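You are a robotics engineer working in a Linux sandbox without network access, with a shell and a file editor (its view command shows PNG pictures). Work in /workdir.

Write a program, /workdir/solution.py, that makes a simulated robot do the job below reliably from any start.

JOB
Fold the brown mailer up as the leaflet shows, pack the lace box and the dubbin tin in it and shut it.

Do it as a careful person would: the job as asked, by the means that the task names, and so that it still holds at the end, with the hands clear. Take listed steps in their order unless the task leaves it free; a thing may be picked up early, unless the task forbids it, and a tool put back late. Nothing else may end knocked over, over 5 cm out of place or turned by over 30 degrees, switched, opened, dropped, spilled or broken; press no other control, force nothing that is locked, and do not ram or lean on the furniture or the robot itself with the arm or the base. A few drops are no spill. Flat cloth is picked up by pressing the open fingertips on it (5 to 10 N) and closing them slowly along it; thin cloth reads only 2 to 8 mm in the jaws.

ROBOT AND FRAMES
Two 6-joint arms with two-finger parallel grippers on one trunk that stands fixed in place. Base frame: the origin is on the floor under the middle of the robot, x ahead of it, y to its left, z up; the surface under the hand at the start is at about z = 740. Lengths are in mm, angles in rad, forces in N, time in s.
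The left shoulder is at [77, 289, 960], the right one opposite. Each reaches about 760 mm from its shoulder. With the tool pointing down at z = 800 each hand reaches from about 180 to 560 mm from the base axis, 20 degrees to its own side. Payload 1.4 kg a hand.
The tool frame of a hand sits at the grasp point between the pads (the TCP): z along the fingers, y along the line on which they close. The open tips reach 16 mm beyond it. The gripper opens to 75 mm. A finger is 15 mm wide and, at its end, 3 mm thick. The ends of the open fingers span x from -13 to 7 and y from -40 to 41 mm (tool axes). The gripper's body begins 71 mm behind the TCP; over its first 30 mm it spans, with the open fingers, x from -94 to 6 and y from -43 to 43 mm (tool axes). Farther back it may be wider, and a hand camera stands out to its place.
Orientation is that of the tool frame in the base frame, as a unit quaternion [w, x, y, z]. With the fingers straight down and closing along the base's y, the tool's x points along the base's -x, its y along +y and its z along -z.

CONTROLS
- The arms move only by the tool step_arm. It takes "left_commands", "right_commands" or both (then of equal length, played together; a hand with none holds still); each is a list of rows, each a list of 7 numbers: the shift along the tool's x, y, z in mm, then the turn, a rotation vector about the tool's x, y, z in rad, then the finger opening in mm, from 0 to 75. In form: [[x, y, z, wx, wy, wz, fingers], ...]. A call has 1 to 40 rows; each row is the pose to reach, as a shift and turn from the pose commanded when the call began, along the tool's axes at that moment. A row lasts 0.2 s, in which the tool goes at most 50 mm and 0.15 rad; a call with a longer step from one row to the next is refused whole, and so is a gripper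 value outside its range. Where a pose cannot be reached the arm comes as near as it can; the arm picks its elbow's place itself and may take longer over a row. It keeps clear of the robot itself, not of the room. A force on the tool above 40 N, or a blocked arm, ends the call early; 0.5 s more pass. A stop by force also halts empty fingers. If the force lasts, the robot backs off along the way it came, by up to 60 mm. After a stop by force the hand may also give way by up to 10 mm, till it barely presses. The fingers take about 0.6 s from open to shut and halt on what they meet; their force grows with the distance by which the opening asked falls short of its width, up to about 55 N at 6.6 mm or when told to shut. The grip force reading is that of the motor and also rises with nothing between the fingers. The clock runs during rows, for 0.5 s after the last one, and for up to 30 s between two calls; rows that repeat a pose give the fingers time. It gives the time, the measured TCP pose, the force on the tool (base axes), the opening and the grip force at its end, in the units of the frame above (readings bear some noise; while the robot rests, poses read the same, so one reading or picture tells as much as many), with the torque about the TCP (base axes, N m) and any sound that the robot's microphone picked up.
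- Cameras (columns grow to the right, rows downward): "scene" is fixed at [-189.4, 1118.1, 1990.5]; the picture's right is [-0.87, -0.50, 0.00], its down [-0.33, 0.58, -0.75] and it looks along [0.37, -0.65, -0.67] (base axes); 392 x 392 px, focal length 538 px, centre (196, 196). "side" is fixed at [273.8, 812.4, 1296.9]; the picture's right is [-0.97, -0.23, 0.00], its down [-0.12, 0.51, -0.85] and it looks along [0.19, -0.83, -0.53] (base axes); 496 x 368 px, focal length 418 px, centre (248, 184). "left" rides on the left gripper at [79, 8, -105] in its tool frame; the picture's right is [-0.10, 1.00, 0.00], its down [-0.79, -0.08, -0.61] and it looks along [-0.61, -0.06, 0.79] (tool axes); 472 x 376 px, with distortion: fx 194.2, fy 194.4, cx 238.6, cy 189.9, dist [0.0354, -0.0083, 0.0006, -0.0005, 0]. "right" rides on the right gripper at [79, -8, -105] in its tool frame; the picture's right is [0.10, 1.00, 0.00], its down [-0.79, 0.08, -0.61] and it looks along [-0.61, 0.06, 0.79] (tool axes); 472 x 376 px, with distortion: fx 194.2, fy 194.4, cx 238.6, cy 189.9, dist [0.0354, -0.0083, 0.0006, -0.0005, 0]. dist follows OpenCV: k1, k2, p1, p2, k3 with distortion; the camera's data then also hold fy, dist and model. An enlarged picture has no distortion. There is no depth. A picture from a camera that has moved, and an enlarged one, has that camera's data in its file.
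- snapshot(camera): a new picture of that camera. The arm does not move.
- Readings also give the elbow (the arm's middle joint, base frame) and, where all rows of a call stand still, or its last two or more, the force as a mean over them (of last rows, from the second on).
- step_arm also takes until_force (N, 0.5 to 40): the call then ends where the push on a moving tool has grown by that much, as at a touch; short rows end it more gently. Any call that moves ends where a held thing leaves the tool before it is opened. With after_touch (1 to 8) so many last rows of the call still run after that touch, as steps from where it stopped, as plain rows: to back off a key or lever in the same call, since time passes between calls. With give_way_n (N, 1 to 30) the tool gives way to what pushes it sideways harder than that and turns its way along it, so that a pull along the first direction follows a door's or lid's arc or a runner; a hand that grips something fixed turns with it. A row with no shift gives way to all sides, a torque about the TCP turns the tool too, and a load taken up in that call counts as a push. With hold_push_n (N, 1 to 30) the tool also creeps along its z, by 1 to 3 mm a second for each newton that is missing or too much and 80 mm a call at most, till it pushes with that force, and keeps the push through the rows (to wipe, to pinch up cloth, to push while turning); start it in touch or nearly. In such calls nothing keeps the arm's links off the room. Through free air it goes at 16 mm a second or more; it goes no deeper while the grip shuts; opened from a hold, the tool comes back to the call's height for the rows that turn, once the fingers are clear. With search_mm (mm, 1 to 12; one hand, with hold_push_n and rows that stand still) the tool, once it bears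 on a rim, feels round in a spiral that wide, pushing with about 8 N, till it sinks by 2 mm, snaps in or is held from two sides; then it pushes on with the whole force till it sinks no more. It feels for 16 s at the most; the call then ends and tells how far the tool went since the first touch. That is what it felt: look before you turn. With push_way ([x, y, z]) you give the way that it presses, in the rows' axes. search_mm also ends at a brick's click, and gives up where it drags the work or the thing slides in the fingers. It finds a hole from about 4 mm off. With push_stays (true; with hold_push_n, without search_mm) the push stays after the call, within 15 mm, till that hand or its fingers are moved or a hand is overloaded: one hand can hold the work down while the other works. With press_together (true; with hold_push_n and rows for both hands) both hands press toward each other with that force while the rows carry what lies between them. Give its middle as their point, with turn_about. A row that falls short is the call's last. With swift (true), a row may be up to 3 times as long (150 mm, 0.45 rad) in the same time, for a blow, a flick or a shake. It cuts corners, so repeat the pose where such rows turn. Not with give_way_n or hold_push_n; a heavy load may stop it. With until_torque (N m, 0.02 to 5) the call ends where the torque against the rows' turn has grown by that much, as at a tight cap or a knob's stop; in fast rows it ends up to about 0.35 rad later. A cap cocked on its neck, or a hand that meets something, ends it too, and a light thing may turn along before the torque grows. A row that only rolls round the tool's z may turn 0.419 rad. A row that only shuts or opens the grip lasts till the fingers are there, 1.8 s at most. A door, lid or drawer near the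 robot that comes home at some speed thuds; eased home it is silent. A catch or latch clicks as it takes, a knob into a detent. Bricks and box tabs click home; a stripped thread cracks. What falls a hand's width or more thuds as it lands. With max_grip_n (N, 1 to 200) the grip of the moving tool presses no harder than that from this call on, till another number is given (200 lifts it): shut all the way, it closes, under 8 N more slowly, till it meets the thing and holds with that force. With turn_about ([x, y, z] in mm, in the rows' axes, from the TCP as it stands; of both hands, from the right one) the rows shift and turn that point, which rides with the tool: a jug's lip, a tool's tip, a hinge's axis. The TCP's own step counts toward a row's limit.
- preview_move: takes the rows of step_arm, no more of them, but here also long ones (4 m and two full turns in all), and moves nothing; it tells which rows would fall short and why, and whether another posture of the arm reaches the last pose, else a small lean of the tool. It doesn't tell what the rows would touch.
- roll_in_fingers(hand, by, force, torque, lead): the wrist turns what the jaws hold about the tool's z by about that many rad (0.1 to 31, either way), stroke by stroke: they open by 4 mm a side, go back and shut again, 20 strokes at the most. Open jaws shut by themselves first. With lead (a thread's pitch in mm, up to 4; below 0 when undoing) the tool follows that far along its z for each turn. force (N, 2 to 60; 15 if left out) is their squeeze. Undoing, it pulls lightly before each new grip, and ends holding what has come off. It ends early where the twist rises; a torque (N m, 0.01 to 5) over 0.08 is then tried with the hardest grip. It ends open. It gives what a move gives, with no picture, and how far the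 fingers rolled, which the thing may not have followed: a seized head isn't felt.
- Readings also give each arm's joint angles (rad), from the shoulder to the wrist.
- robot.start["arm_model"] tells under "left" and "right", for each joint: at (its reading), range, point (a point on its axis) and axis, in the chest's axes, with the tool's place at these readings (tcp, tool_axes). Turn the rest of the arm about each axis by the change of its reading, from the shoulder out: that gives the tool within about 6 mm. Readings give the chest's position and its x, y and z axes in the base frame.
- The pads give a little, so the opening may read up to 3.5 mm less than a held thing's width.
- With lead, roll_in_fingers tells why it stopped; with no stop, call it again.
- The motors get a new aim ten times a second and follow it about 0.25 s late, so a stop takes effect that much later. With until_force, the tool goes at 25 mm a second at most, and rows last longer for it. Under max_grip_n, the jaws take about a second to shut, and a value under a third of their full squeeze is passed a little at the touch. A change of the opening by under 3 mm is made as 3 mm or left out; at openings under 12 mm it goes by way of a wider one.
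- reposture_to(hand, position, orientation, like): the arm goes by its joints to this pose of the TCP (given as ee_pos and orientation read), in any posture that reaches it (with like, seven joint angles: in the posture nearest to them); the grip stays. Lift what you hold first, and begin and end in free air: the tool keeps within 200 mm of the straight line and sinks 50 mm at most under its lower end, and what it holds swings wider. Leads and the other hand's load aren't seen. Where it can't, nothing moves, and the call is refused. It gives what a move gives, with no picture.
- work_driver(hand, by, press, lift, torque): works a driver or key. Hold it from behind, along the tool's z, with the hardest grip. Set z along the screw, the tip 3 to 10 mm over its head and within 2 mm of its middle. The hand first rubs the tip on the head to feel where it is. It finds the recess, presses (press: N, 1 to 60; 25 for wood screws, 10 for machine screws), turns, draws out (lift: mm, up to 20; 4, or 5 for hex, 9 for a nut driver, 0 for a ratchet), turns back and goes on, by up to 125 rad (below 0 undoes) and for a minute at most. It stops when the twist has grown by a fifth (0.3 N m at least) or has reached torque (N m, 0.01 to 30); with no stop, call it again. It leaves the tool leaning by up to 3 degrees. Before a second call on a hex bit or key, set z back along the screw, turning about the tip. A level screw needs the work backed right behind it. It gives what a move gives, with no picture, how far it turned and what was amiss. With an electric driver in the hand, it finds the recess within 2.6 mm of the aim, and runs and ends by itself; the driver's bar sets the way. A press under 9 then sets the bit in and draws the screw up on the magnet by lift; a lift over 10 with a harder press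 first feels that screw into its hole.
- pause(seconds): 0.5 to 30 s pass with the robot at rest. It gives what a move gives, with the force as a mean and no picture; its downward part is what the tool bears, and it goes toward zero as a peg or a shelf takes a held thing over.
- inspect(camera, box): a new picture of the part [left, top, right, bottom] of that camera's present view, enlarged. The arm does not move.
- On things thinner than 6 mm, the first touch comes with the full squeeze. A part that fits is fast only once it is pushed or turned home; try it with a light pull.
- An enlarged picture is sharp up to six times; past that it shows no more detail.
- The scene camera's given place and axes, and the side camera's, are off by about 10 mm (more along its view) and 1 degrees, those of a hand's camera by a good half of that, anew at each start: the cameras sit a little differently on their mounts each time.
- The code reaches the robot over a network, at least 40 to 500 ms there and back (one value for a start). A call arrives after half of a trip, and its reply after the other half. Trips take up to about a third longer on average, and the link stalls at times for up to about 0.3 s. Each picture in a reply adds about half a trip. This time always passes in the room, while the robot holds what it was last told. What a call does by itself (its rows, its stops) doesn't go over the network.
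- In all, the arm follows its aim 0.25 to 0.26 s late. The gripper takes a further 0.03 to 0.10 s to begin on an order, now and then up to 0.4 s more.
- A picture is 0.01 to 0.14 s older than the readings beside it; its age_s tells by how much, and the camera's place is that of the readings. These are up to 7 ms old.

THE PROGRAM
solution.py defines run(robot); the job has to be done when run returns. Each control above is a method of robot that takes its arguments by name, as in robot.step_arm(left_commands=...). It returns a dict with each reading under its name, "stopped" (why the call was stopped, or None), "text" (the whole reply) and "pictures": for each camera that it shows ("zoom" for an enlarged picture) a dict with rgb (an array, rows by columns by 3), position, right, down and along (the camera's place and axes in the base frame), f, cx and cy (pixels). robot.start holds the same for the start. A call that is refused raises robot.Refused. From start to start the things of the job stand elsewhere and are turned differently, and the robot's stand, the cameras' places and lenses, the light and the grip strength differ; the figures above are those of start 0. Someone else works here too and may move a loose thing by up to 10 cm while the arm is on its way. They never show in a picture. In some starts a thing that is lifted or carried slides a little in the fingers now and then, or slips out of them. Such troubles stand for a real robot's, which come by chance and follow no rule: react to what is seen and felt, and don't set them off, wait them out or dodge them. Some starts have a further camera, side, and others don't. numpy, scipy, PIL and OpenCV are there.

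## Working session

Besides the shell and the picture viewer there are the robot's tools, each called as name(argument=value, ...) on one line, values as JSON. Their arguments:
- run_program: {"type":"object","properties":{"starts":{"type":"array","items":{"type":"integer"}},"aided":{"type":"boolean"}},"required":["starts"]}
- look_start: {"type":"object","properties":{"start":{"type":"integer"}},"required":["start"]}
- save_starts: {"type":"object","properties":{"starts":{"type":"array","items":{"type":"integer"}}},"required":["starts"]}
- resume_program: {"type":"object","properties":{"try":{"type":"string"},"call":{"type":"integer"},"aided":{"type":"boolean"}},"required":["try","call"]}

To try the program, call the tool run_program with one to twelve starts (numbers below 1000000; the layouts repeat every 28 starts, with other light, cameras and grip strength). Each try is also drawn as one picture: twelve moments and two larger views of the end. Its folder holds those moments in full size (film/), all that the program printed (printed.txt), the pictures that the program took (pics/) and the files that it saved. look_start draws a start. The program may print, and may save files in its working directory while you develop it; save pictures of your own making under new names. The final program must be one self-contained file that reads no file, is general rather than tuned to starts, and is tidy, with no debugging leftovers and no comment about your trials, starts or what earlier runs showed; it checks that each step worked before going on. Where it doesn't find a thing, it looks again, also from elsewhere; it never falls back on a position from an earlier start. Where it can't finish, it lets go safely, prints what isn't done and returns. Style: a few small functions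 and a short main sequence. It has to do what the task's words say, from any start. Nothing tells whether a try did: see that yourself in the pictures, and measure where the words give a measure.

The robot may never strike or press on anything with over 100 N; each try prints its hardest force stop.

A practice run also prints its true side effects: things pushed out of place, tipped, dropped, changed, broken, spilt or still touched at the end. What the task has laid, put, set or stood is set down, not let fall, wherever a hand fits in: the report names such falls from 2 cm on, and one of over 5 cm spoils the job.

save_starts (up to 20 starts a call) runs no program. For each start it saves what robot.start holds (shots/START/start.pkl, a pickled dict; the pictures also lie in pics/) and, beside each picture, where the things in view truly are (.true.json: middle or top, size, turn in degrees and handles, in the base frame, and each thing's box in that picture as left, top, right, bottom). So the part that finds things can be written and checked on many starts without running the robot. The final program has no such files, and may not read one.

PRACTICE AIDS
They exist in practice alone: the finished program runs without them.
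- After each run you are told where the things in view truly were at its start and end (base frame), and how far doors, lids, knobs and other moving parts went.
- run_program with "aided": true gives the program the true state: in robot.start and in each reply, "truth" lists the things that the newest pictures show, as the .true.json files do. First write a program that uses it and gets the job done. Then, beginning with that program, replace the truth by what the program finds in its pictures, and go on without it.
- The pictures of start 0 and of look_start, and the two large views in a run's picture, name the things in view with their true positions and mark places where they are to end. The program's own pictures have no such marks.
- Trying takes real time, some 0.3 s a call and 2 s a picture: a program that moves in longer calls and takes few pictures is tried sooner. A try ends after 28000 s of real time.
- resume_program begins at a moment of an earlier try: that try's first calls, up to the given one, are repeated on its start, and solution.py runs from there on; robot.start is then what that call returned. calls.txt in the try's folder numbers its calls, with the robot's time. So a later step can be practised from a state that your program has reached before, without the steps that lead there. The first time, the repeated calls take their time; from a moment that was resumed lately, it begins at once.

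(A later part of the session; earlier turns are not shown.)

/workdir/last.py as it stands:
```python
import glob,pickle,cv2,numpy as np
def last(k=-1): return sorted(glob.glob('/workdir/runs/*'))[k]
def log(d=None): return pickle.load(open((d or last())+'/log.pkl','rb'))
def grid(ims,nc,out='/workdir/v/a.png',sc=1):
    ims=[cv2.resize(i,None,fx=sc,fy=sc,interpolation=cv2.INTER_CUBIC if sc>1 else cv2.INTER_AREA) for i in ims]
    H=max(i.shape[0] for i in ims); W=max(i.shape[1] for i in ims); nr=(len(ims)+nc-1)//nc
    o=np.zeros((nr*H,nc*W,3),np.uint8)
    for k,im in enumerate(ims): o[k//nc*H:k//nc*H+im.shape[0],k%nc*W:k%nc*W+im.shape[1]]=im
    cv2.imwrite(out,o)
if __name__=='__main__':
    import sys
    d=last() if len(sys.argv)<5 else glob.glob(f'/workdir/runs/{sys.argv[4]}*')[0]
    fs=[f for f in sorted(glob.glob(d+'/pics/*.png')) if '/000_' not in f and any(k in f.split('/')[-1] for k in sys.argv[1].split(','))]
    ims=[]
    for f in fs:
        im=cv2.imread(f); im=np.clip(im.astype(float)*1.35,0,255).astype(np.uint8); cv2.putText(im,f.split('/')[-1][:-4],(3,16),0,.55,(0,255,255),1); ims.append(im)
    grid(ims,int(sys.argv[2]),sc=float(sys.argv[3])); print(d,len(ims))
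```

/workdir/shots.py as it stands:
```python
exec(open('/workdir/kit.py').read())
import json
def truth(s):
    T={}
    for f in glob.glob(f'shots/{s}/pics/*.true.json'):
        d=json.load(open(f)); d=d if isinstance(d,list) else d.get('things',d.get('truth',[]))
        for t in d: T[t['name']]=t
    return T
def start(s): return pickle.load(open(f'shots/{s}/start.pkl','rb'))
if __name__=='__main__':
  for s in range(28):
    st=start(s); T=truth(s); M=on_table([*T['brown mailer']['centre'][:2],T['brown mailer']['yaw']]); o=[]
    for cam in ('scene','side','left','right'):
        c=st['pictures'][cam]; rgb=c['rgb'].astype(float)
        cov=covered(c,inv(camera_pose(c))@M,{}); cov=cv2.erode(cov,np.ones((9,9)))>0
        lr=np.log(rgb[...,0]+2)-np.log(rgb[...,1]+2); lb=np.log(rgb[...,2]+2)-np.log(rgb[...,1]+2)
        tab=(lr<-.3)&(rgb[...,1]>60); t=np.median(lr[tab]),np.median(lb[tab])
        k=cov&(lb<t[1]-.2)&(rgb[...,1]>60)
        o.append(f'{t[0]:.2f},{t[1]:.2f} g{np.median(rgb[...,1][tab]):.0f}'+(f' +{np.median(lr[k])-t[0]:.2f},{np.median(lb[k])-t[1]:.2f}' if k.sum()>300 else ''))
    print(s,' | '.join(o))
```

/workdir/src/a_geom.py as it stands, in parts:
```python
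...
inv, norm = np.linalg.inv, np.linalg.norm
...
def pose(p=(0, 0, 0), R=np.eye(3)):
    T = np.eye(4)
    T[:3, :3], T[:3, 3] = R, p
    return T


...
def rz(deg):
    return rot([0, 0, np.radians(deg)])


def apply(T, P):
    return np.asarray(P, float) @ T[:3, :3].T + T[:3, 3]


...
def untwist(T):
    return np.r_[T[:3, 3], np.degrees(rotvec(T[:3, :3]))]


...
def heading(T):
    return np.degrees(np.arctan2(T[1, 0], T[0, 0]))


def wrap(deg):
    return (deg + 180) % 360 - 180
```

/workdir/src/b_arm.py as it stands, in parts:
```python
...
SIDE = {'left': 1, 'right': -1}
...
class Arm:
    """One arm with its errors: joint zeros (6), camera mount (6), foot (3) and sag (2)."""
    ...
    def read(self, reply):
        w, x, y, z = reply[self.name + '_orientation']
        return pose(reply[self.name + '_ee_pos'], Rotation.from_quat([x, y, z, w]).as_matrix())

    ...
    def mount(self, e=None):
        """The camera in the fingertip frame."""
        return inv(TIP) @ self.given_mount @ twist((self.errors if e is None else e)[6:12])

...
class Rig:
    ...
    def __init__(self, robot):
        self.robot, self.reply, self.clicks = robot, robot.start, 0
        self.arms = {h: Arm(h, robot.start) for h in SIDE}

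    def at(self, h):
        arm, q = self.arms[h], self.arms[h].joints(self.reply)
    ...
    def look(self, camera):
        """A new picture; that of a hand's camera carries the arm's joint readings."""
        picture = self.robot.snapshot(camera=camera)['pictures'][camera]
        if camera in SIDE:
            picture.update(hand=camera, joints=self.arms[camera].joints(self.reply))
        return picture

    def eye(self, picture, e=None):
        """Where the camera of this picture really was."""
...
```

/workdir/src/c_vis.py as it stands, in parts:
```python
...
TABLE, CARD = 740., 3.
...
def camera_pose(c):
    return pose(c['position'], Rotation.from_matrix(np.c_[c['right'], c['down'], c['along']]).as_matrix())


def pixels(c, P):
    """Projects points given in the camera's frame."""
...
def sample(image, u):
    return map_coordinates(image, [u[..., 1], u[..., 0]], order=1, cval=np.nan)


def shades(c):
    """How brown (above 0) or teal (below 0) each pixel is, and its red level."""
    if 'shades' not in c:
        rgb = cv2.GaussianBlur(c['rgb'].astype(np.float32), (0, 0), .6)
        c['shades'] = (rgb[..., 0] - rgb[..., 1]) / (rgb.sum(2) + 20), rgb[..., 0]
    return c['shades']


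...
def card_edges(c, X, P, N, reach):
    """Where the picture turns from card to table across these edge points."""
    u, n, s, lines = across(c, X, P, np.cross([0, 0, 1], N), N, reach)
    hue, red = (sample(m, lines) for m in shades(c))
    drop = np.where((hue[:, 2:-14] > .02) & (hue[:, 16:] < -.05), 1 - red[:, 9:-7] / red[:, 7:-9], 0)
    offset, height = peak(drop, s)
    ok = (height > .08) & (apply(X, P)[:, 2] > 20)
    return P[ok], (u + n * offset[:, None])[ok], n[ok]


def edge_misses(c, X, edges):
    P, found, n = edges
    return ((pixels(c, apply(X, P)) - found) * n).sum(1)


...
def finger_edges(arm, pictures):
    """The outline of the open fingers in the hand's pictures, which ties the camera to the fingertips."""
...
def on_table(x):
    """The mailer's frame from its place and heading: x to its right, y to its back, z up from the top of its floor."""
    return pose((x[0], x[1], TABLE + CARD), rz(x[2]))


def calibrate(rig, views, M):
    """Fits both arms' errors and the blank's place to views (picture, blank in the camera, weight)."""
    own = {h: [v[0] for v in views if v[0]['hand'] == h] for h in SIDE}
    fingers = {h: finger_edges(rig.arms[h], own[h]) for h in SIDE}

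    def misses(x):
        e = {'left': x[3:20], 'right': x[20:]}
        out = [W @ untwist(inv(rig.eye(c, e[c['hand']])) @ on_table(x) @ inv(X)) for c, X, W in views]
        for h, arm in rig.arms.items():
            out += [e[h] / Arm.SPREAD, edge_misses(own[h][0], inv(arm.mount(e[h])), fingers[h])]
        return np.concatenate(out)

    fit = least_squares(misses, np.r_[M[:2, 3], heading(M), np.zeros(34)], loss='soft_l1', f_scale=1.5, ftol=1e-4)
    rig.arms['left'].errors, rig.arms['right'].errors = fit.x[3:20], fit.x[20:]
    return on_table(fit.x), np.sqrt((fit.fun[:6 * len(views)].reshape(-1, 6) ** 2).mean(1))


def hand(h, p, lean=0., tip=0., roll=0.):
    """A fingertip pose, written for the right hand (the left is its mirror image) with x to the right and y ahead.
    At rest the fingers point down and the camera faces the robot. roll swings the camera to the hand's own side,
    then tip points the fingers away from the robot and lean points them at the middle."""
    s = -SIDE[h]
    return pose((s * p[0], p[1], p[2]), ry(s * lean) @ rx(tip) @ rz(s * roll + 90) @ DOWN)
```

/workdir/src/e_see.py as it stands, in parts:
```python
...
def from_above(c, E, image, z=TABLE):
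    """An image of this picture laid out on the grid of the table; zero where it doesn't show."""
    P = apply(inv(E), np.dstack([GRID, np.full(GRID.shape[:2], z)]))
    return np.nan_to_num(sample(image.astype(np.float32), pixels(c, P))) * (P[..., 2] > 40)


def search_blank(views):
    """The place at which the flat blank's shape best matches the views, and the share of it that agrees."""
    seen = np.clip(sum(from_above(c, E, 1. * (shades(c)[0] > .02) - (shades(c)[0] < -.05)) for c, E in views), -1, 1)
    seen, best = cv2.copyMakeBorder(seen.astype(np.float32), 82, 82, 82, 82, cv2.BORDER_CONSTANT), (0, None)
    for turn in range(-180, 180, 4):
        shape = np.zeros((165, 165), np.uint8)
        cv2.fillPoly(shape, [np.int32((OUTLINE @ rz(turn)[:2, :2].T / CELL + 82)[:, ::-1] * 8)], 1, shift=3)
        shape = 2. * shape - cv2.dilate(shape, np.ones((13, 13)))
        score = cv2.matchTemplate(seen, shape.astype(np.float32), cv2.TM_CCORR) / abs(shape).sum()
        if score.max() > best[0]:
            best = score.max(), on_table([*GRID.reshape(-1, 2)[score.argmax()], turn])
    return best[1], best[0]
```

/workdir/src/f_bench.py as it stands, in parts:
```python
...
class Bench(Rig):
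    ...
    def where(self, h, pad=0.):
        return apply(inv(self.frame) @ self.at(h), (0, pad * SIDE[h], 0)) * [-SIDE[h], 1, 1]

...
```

View /workdir/v/a.png

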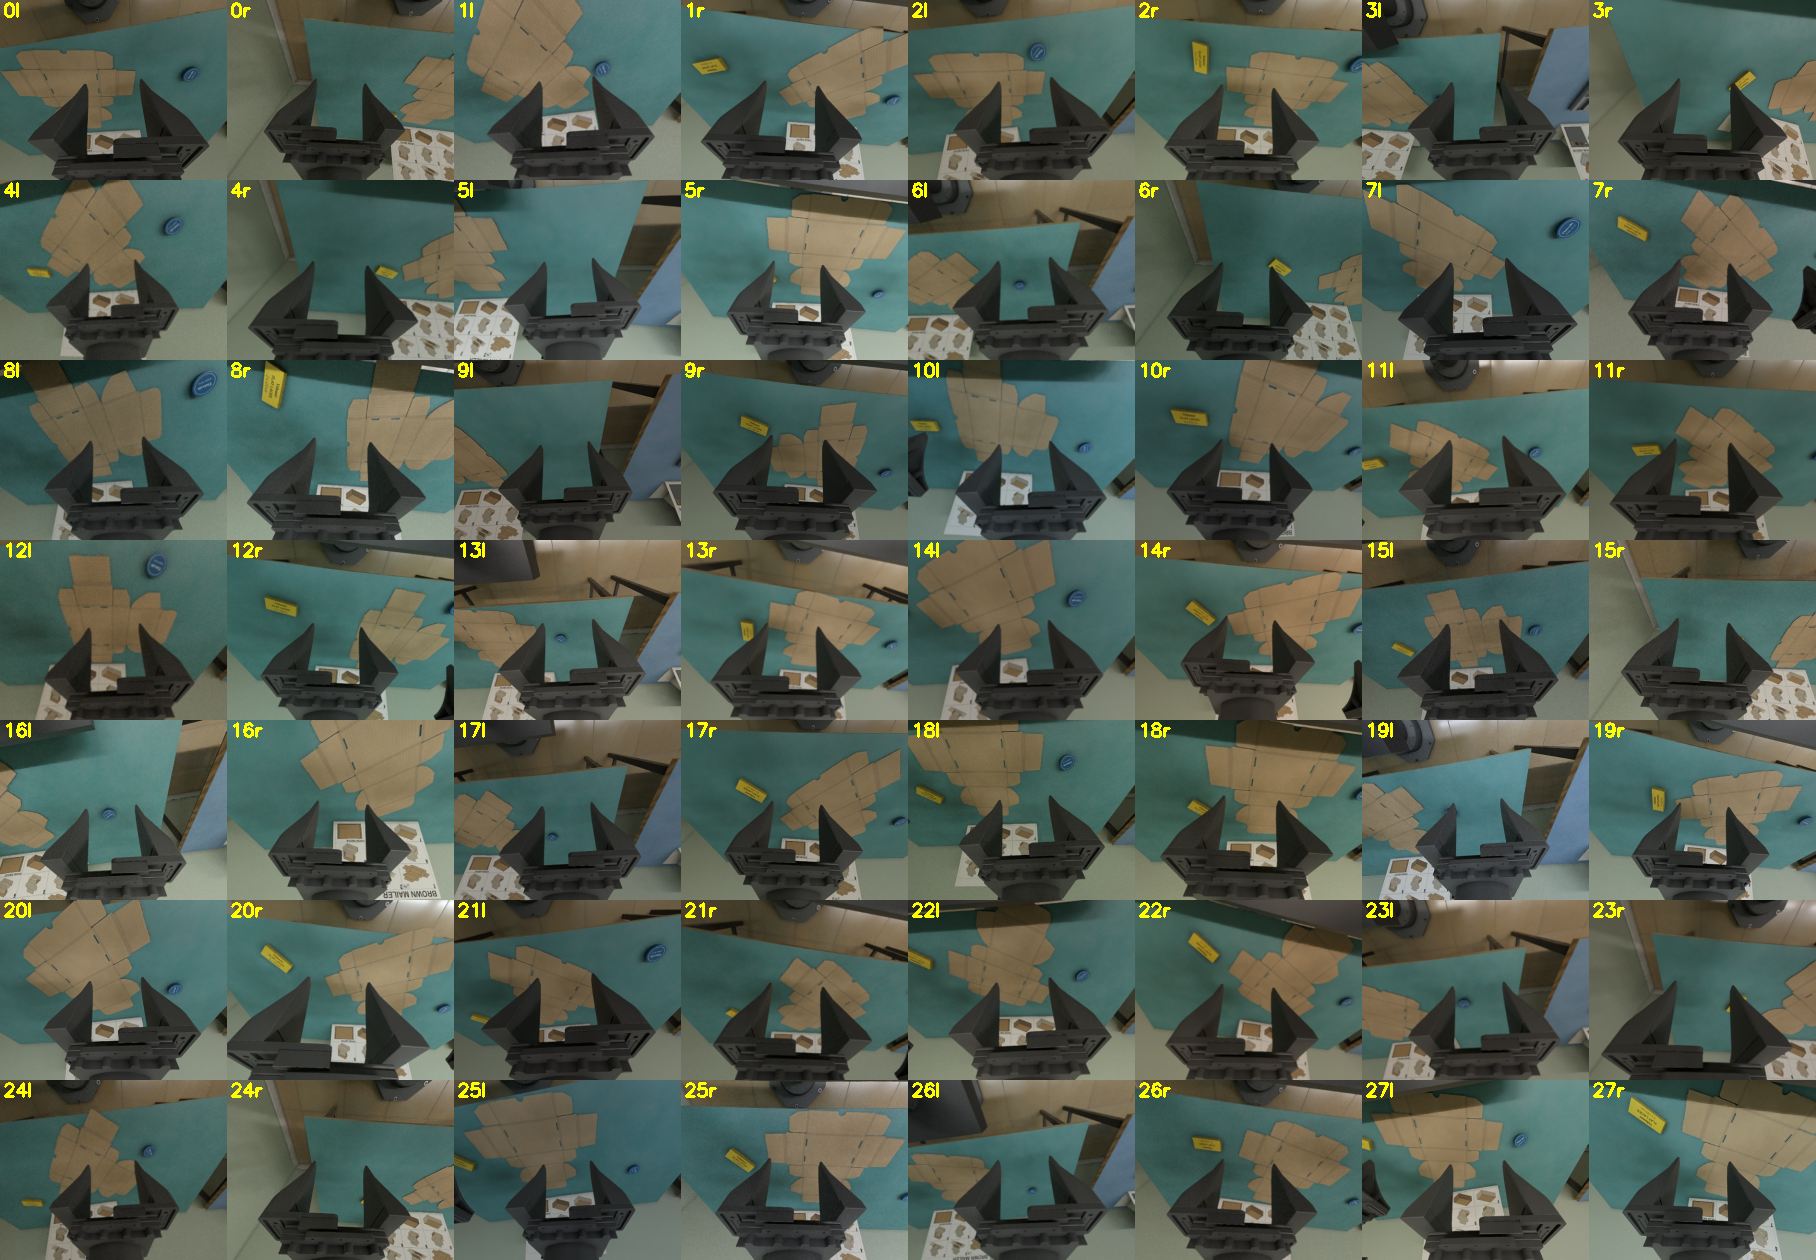

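```bash
cd /workdir; cat > t3.py <<'E'
exec(open('/workdir/shots.py').read().split("if __name__")[0])
from last import grid
GRID = np.stack(np.meshgrid(np.arange(1000., 0, -6), np.arange(1000., -1000, -6), indexing='ij'), -1)
ims=[]
for s in range(28):
    st=start(s); acc=[]
    for cam in ('scene','side','left','right'):
        c=st['pictures'][cam]; im=np.dstack([from_above(c,camera_pose(c),c['rgb'][...,k]) for k in (2,1,0)])
        acc.append(im)
    acc=np.array(acc); teal=(acc[...,1]-acc[...,2])/(acc.sum(-1)+20)
    pick=np.where(teal.max(0)>.07,teal.argmax(0),np.where(acc[0].sum(-1)>0,0,1))
    im=np.take_along_axis(acc,pick[None,...,None],0)[0]; im=np.clip(im*1.4,0,255).astype(np.uint8).copy()
    for y in (-600,-400,0,400,600): cv2.line(im,(int((1000-y)/6),0),(int((1000-y)/6),170),(0,0,255),1)
    for x in (200,400,600): cv2.line(im,(0,int((1000-x)/6)),(340,int((1000-x)/6)),(0,0,255),1)
    cv2.putText(im,str(s),(3,16),0,.6,(0,255,255),2); ims.append(im)
grid(ims,5)
E
python3 t3.py
```

```text
(no output)
```

View /workdir/v/a.png

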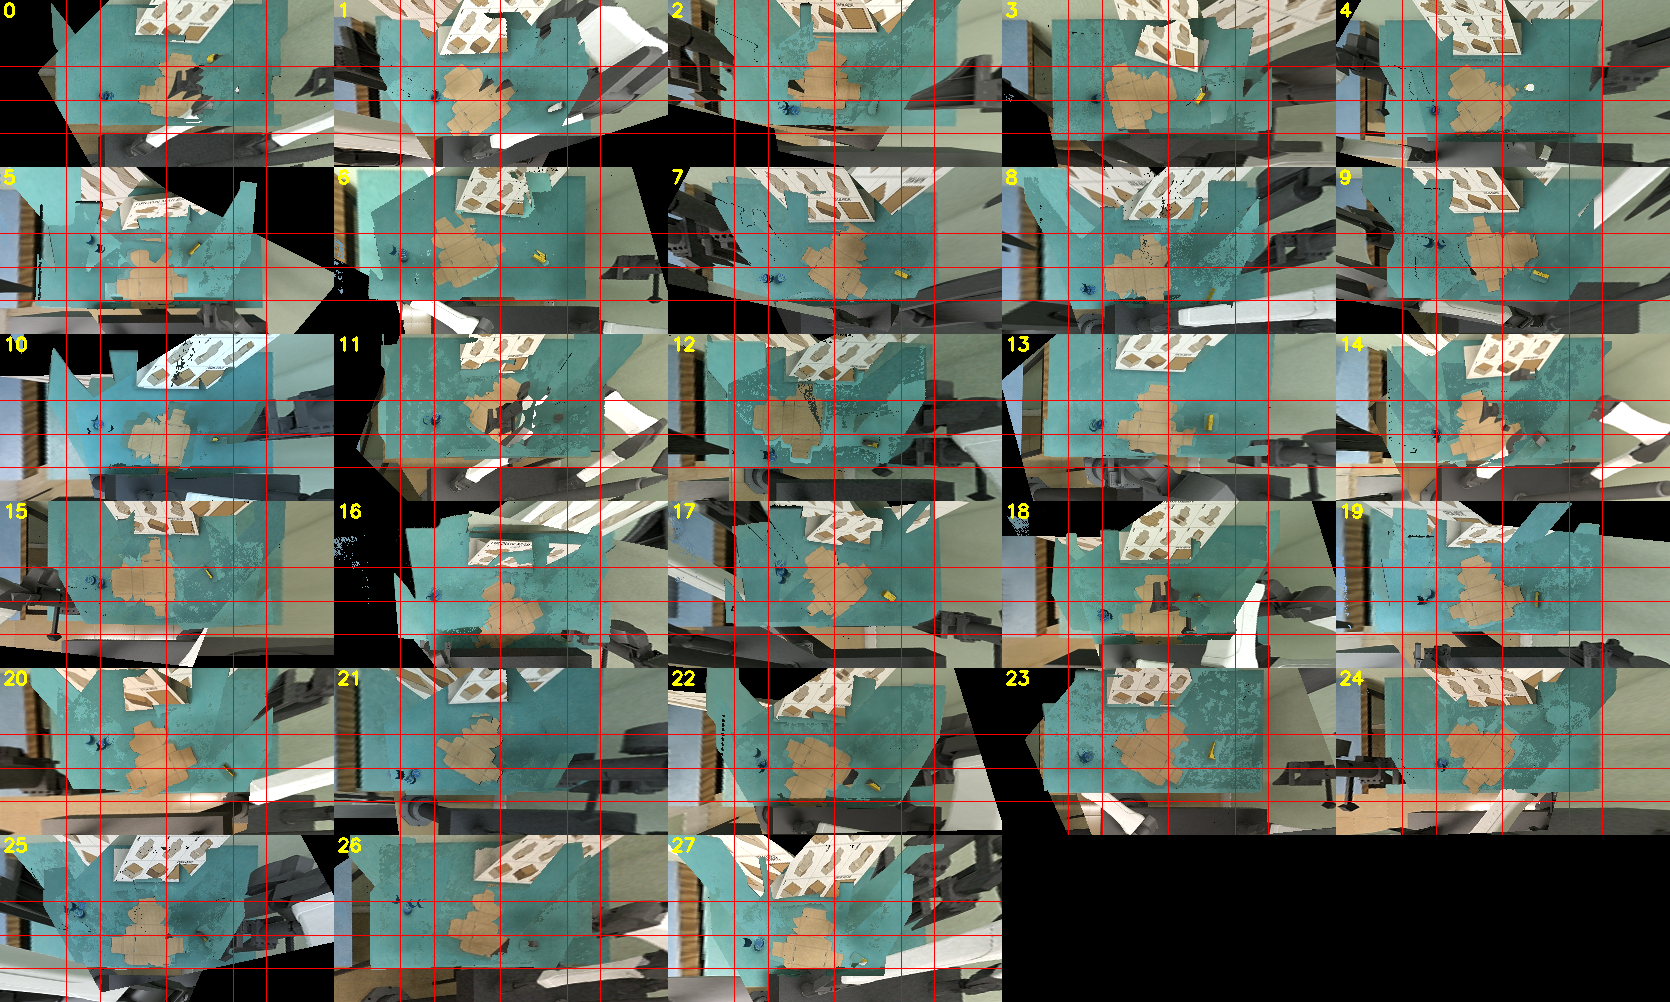

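```bash
cd /workdir
cat > t3.py <<'E'
exec(open('/workdir/shots.py').read().split("if __name__")[0])
from last import grid
def gains(c):
    rgb = c['rgb'].astype(np.float32) + 2
    red, blue = np.log(rgb[..., 0] / rgb[..., 1]), np.log(rgb[..., 2] / rgb[..., 1])
    table = (red < -.25) & (abs(blue) < .2) & (rgb[..., 1] > 50)
    return np.exp([-.42 - np.median(red[table]), 0, -.05 - np.median(blue[table])])*100/np.median(rgb[...,1][table])
ims=[]
for s,cam,box in ((8,'right',(40,0,170,110)),(8,'left',(360,0,472,110)),(7,'left',(350,50,472,160)),(27,'right',(60,0,190,110)),(12,'left',(260,0,390,110)),(2,'right',(60,60,200,170))):
    c=start(s)['pictures'][cam]; rgb=cv2.GaussianBlur((c['rgb']*gains(c)).astype(np.float32),(0,0),.6)[box[1]:box[3],box[0]:box[2]]
    S=rgb.sum(2)+20; hue=(rgb[...,0]-rgb[...,1])/S; bl=(rgb[...,2]-rgb[...,1])/S
    g=lambda v:cv2.applyColorMap(np.clip(128+v*400,0,255).astype(np.uint8),cv2.COLORMAP_JET)
    ims+=[np.clip(rgb[...,::-1]*1.3,0,255).astype(np.uint8),g(hue),g(bl)]
    print(s,cam,np.percentile(bl,[1,5,10,50,90,95,99]).round(3).tolist(),np.percentile(hue,[1,5,50,95,99]).round(3).tolist())
grid(ims,6,sc=2)
E
python3 t3.py
```

```text
8 right [-0.267, -0.259, -0.252, -0.024, -0.009, -0.007, -0.004] [-0.145, -0.137, -0.119, 0.06, 0.064]
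8 left [-0.024, -0.019, -0.017, -0.012, 0.075, 0.11, 0.128] [-0.181, -0.153, -0.11, -0.084, -0.061]
7 left [-0.024, -0.019, -0.018, -0.015, 0.057, 0.099, 0.126] [-0.197, -0.151, -0.123, -0.103, -0.083]
27 right [-0.281, -0.262, -0.253, -0.028, -0.012, -0.011, -0.009] [-0.145, -0.14, -0.119, 0.04, 0.047]
12 left [-0.031, -0.021, -0.019, -0.012, 0.059, 0.088, 0.128] [-0.147, -0.131, -0.104, -0.084, -0.055]
2 right [-0.299, -0.282, -0.259, -0.023, -0.017, -0.015, -0.013] [-0.144, -0.141, -0.129, 0.048, 0.053]
```

View /workdir/v/a.png

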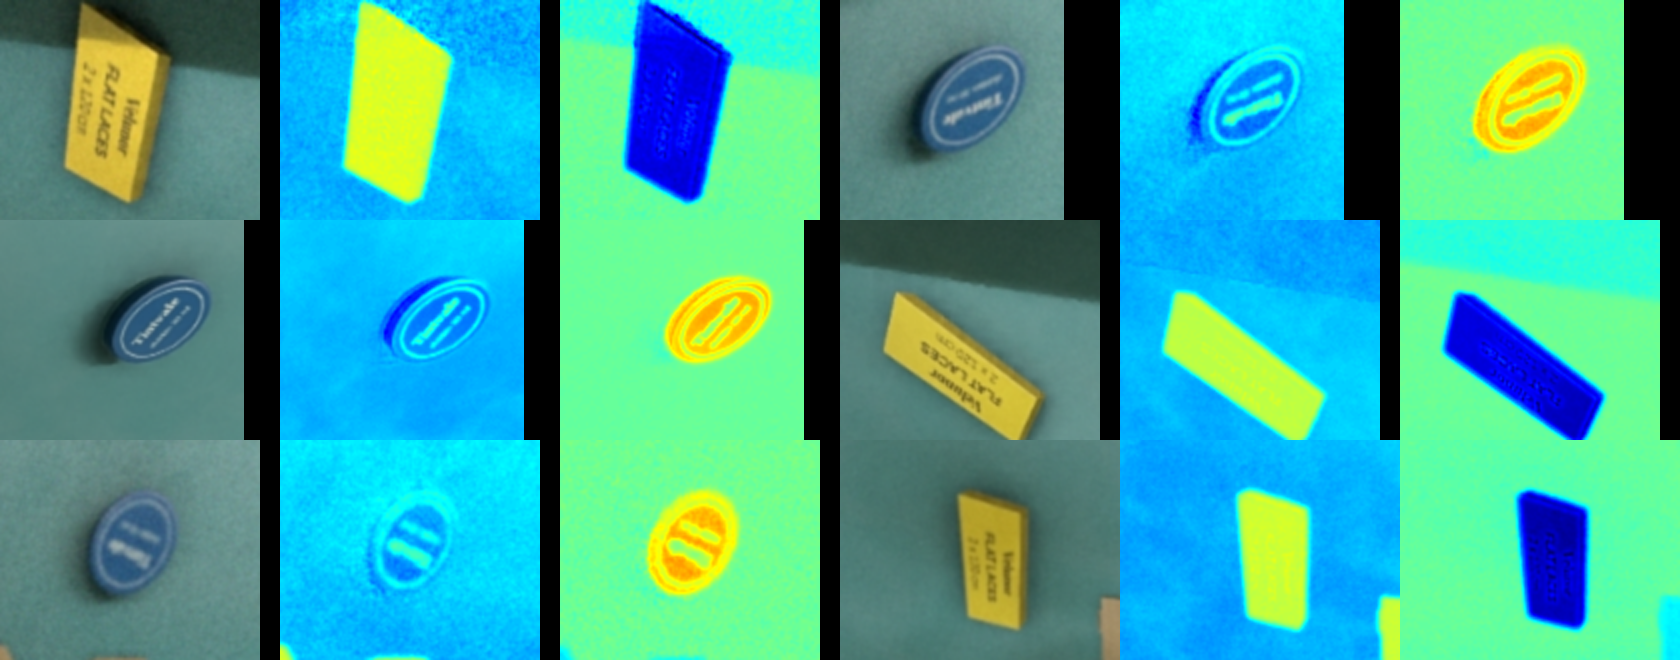

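```bash
cd /workdir; cp -r src /tmp/src_058; python3 - <<'E'
import re
def sub(f,a,b,n=1):
    s=open(f).read(); assert a in s,(f,a); open(f,'w').write(s.replace(a,b) if n==0 else s.replace(a,b,n))
# white balance
sub('src/b_arm.py','''        self.arms = {h: Arm(h, robot.start) for h in SIDE}
''','''        self.arms = {h: Arm(h, robot.start) for h in SIDE}
        self.gains = {camera: balance(picture) for camera, picture in robot.start['pictures'].items()}
''')
sub('src/b_arm.py','''        picture = self.robot.snapshot(camera=camera)['pictures'][camera]
''','''        picture = dict(self.robot.snapshot(camera=camera)['pictures'][camera])
        picture['rgb'] = (picture['rgb'] * self.gains[camera]).astype(np.float32)
''')
sub('src/c_vis.py','''def shades(c):
    """How brown (above 0) or teal (below 0) each pixel is, and its red level."""
    if 'shades' not in c:
        rgb = cv2.GaussianBlur(c['rgb'].astype(np.float32), (0, 0), .6)
        c['shades'] = (rgb[..., 0] - rgb[..., 1]) / (rgb.sum(2) + 20), rgb[..., 0]
    return c['shades']
''','''def balance(c):
    """The gains of red, green and blue that take a camera's colour cast off the teal table."""
    rgb = c['rgb'] + 2.
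    red, _, blue = np.log(rgb / rgb[..., 1:2]).T
    table = ((red < -.25) & (abs(blue) < .2)).T & (rgb[..., 1] > 50)
    return np.array([64, 97, 92]) / np.median(rgb[table], 0) if table.sum() > 500 else np.ones(3)


def shades(c):
    """How brown (above 0) or teal (below 0) each pixel is, its red level, and how blue (above 0) or yellow it is."""
    if 'shades' not in c:
        red, green, blue = cv2.split(cv2.GaussianBlur(c['rgb'].astype(np.float32), (0, 0), .6))
        total = red + green + blue + 20
        c['shades'] = (red - green) / total, red, (blue - green) / total
    return c['shades']
''')
sub('src/c_vis.py','hue, red = (sample(m, lines) for m in shades(c))','hue, red = (sample(m, lines) for m in shades(c)[:2])')
s=open('src/c_vis.py').read(); a=s.index('def calibrate'); b=s.index('def hand(')
s=s[:a]+'''def calibrate(rig, series):
    """Fits both arms' errors to series of views (picture, blank in the camera, weight), in each of which the blank lay still.
    Gives the blank's place in the last series and how far each of its views disagrees."""
    own = {h: [c for views in series for c, _, _ in views if c['hand'] == h] for h in SIDE}
    fingers = {h: finger_edges(rig.arms[h], own[h]) for h in SIDE}
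    places = [rig.eye(views[0][0]) @ views[0][1] for views in series]

    def misses(x):
        e = {'left': x[:17], 'right': x[17:34]}
        out = [np.r_[e[h] / Arm.SPREAD, edge_misses(own[h][0], inv(arm.mount(e[h])), fingers[h])] for h, arm in rig.arms.items()]
        for views, place in zip(series, x[34:].reshape(-1, 3)):
            out += [W @ untwist(inv(rig.eye(c, e[c['hand']])) @ on_table(place) @ inv(X)) for c, X, W in views]
        return np.concatenate(out)

    first = np.concatenate([arm.errors for arm in rig.arms.values()] + [(*M[:2, 3], heading(M)) for M in places])
    fit = least_squares(misses, first, loss='soft_l1', f_scale=1.5, ftol=1e-4, max_nfev=40)
    rig.arms['left'].errors, rig.arms['right'].errors = fit.x[:17], fit.x[17:34]
    return on_table(fit.x[-3:]), np.sqrt((fit.fun[-6 * len(series[-1]):].reshape(-1, 6) ** 2).mean(1))


'''+s[b:]
open('src/c_vis.py','w').write(s)
sub('src/e_see.py','def search_blank(views):','def search_blank(views, turns=range(-180, 180, 4)):')
sub('src/e_see.py','    for turn in range(-180, 180, 4):','    for turn in turns:')
sub('src/e_see.py','''    return best[1], best[0]

''','''    return best[1], best[0]


def free_stretch(views):
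    """The x of the table's near edge and of the white leaflet's foot."""
    teal = sum(from_above(c, E, shades(c)[0] < -.06) for c, E in views)
    white = sum(from_above(c, E, (c['rgb'].min(2) > 125) & (abs(shades(c)[2]) < .03)) for c, E in views)
    middle = abs(GRID[..., 1]) < 300
    leaflet = ((white > teal + .5) & middle & (GRID[..., 0] > 520)).sum(1) > 6
    return GRID[((teal > .5) & middle).sum(1) > 25, 0, 0].min(initial=300), GRID[leaflet, 0, 0].min(initial=800)


# ---------------------------------------------------------------- seeing the things to pack

def prism(outline, height):
    return np.array([(x, y, z) for x, y in outline for z in (0, height)], float)


LACE_BOX = dict(name='lace box', hand='right', width=40, squeeze=10, turns=(0, 180), tint=(-1, -.17), way=[26],
                corners=prism([(x, y) for x in (-47.5, 47.5) for y in (-20, 20)], 17))
TIN = dict(name='dubbin tin', hand='left', width=52, squeeze=18, turns=range(0, 360, 30), tint=(.03, 1), way=[58, 48],
           corners=prism([(26 * np.cos(a), 26 * np.sin(a)) for a in np.radians(range(0, 360, 15))], 18))


def on_plane(c, E, u, z):
    """Where the rays through these pixels meet the level z."""
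    K = np.array([[c['f'], 0, c['cx'] - .5], [0, c.get('fy', c['f']), c['cy'] - .5], [0, 0, 1]])
    flat = cv2.undistortPoints(u[:, None].astype(float), K, np.array(c.get('dist', np.zeros(5)), float))[:, 0]
    rays = np.c_[flat, np.ones(len(u))] @ E[:3, :3].T
    return E[:3, 3] + rays * ((z - E[2, 3]) / np.minimum(rays[:, 2], -.05))[:, None]


def fit_item(c, E, item, blob, z):
    """The pose in which the item's outline fits this blob of pixels, and the share of that outline's area that the blob fills."""
    def outline(x):
        u = pixels(c, apply(inv(E) @ pose((*x[:2], z), rz(x[2])), item['corners']))
        return u[cv2.convexHull(u.astype(np.float32), returnPoints=False)[:, 0]]

    def misses(x):
        a = outline(x)
        d = np.roll(a, -1, 0) - a
        out = np.c_[d[:, 1], -d[:, 0]] / (norm(d, axis=1)[:, None] + 1e-9)
        return np.r_[((edge[:, None] - a) * out).sum(2).max(1) + .5, (x - first) / 30]

    hue, _, blue = (sample(m, blob + 4 * (blob - blob.mean(0)) / (norm(blob - blob.mean(0), axis=1)[:, None] + 1e-9)) for m in shades(c))
    edge = blob[(hue < -.06) | (blue < -.06) & (blue > -.17)]
    (x, y), sides, turn = cv2.minAreaRect(on_plane(c, E, blob, z + 9)[:, :2].astype(np.float32))
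    first = np.array([x, y, turn + 90 * (sides[0] < sides[1])])
    fit = least_squares(misses, first, loss='cauchy', max_nfev=30)
    share = cv2.contourArea(cv2.convexHull(blob.astype(np.float32))) / (cv2.contourArea(outline(fit.x).astype(np.float32)) + 1)
    sound = len(edge) > len(blob) / 3 and np.median(abs(fit.fun)) < 1.2 and share < 1.25
    return pose((*fit.x[:2], z), rz(fit.x[2])), share * sound


def see_item(c, E, item, z=TABLE, least=.5):
    """The item's pose, if the picture shows enough of it; z is the level of its foot."""
    blue = shades(c)[2]
    mask = cv2.morphologyEx(np.uint8((blue > item['tint'][0]) & (blue < item['tint'][1])), cv2.MORPH_OPEN, np.ones((2, 2)))
    blobs = cv2.findContours(cv2.morphologyEx(mask, cv2.MORPH_CLOSE, np.ones((5, 5))), cv2.RETR_EXTERNAL, cv2.CHAIN_APPROX_NONE)[0]
    fits = [fit_item(c, E, item, blob[:, 0] - .5, z) for blob in sorted(blobs, key=len)[-6:] if len(blob) > 30]
    fits = [(X, share) for X, share in fits if share > least and 100 < X[0, 3] < 800 and abs(X[1, 3]) < 740]
    return max(fits, key=lambda fit: fit[1])[0] if fits else None

''')
E
cat > t3.py <<'E'
exec(open('/workdir/shots.py').read().split("if __name__")[0])
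import time
for s in range(28):
    st=start(s); T=truth(s); o=[]; views=[]
    for cam in ('scene','side','left','right'):
        c=dict(st['pictures'][cam]); c['rgb']=(c['rgb']*balance(c)).astype(np.float32); E=camera_pose(c); views.append((c,E))
        for it in (LACE_BOX,TIN):
            X=see_item(c,E,it); t=T[it['name']]
            o.append('-' if X is None else f"{norm(X[:2,3]-t['centre'][:2]):.0f}"+(f"/{(heading(X)-t['yaw']+90)%180-90:.0f}" if it is LACE_BOX else ''))
        o.append('|')
    t0=time.process_time(); M,sc=search_blank([views[0],*views[2:]]); m=T['brown mailer']
    print(s,*o,f"blank {norm(M[:2,3]-m['centre'][:2]):.0f} {wrap(heading(M)-m['yaw']):.0f} {sc:.2f} {time.process_time()-t0:.1f}s",free_stretch(views[2:]))
E
python3 t3.py
```

```text
0 21/-3 15 | 24/2 13 | - 10 | - - | blank 9 2 0.78 0.3s (np.float64(256.0), np.float64(716.0))
1 - 26 | 2/1 - | - 26 | 9/1 18 | blank 18 3 0.84 0.3s (np.float64(204.0), np.float64(668.0))
2 23/1 37 | 46/-2 23 | - 7 | 14/4 33 | blank 12 3 0.83 0.3s (np.float64(256.0), np.float64(776.0))
3 16/-0 16 | - 17 | - - | 6/1 - | blank 11 -1 0.82 0.3s (np.float64(184.0), np.float64(604.0))
4 - 13 | 24/-5 6 | 52/3 15 | 14/-0 - | blank 16 0 0.90 0.3s (np.float64(164.0), np.float64(672.0))
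5 10/0 10 | 3/-0 - | - - | - 90 | blank 8 1 0.70 0.3s (np.float64(180.0), np.float64(584.0))
6 13/1 15 | 17/-1 66 | - 6 | 9/0 - | blank 12 -1 0.80 0.3s (np.float64(208.0), np.float64(664.0))
7 22/1 65 | 21/7 11 | - 55 | 31/-1 - | blank 30 1 0.88 0.3s (np.float64(172.0), np.float64(652.0))
8 18/2 10 | 5/2 - | - 17 | 18/-0 - | blank 16 0 0.83 0.3s (np.float64(160.0), np.float64(700.0))
9 14/0 - | - 14 | - - | 26/-1 76 | blank 2 0 0.79 0.3s (np.float64(204.0), np.float64(728.0))
10 31/-1 21 | 16/2 - | 51/-5 56 | 35/-0 - | blank 26 2 0.83 0.3s (np.float64(152.0), np.float64(616.0))
11 - 38 | 14/-4 12 | 79/-0 31 | 20/3 - | blank 9 3 0.80 0.3s (np.float64(252.0), np.float64(788.0))
12 16/1 14 | 7/0 40 | - 18 | 15/0 - | blank 13 1 0.89 0.3s (np.float64(224.0), np.float64(728.0))
13 37/2 24 | 42/6 35 | - 4 | 22/-2 39 | blank 29 0 0.84 0.3s (np.float64(256.0), np.float64(752.0))
14 - 30 | 6/-0 14 | - 14 | 14/3 - | blank 11 -2 0.83 0.3s (np.float64(208.0), np.float64(692.0))
15 27/-1 61 | 29/-7 22 | 34/-0 14 | - - | blank 37 -1 0.76 0.3s (np.float64(240.0), np.float64(716.0))
16 - 21 | 14/1 19 | - 31 | - - | blank 8 0 0.68 0.3s (np.float64(188.0), np.float64(544.0))
17 6/4 8 | 22/-1 - | - 29 | 19/7 50 | blank 4 2 0.91 0.3s (np.float64(252.0), np.float64(724.0))
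18 22/0 16 | 14/-1 - | 47/-3 14 | 20/2 - | blank 13 0 0.84 0.3s (np.float64(168.0), np.float64(632.0))
19 26/-1 13 | 4/-2 - | - - | 9/-6 53 | blank 17 -4 0.88 0.3s (np.float64(208.0), np.float64(752.0))
20 10/1 49 | 18/-4 28 | - 15 | 7/-1 99 | blank 17 3 0.81 0.3s (np.float64(256.0), np.float64(736.0))
21 69/-3 22 | 17/-0 63 | 35/3 18 | - - | blank 21 -4 0.83 0.3s (np.float64(244.0), np.float64(720.0))
22 - 11 | 4/-3 - | 4/-3 31 | 11/-7 105 | blank 17 0 0.86 0.3s (np.float64(168.0), np.float64(716.0))
23 14/-0 18 | 12/12 12 | - 24 | - - | blank 21 -2 0.83 0.3s (np.float64(260.0), np.float64(800.0))
24 12/1 24 | 30/6 23 | 74/6 28 | - - | blank 17 1 0.80 0.3s (np.float64(256.0), np.float64(756.0))
25 - 16 | 3/1 28 | 40/9 37 | 34/4 - | blank 12 4 0.81 0.3s (np.float64(200.0), np.float64(752.0))
26 - 78 | 39/3 31 | - 16 | 16/-2 88 | blank 14 3 0.70 0.3s (np.float64(208.0), np.float64(688.0))
27 15/-5 17 | 19/0 62 | - 9 | 42/-1 - | blank 8 1 0.79 0.3s (np.float64(152.0), np.float64(640.0))
```

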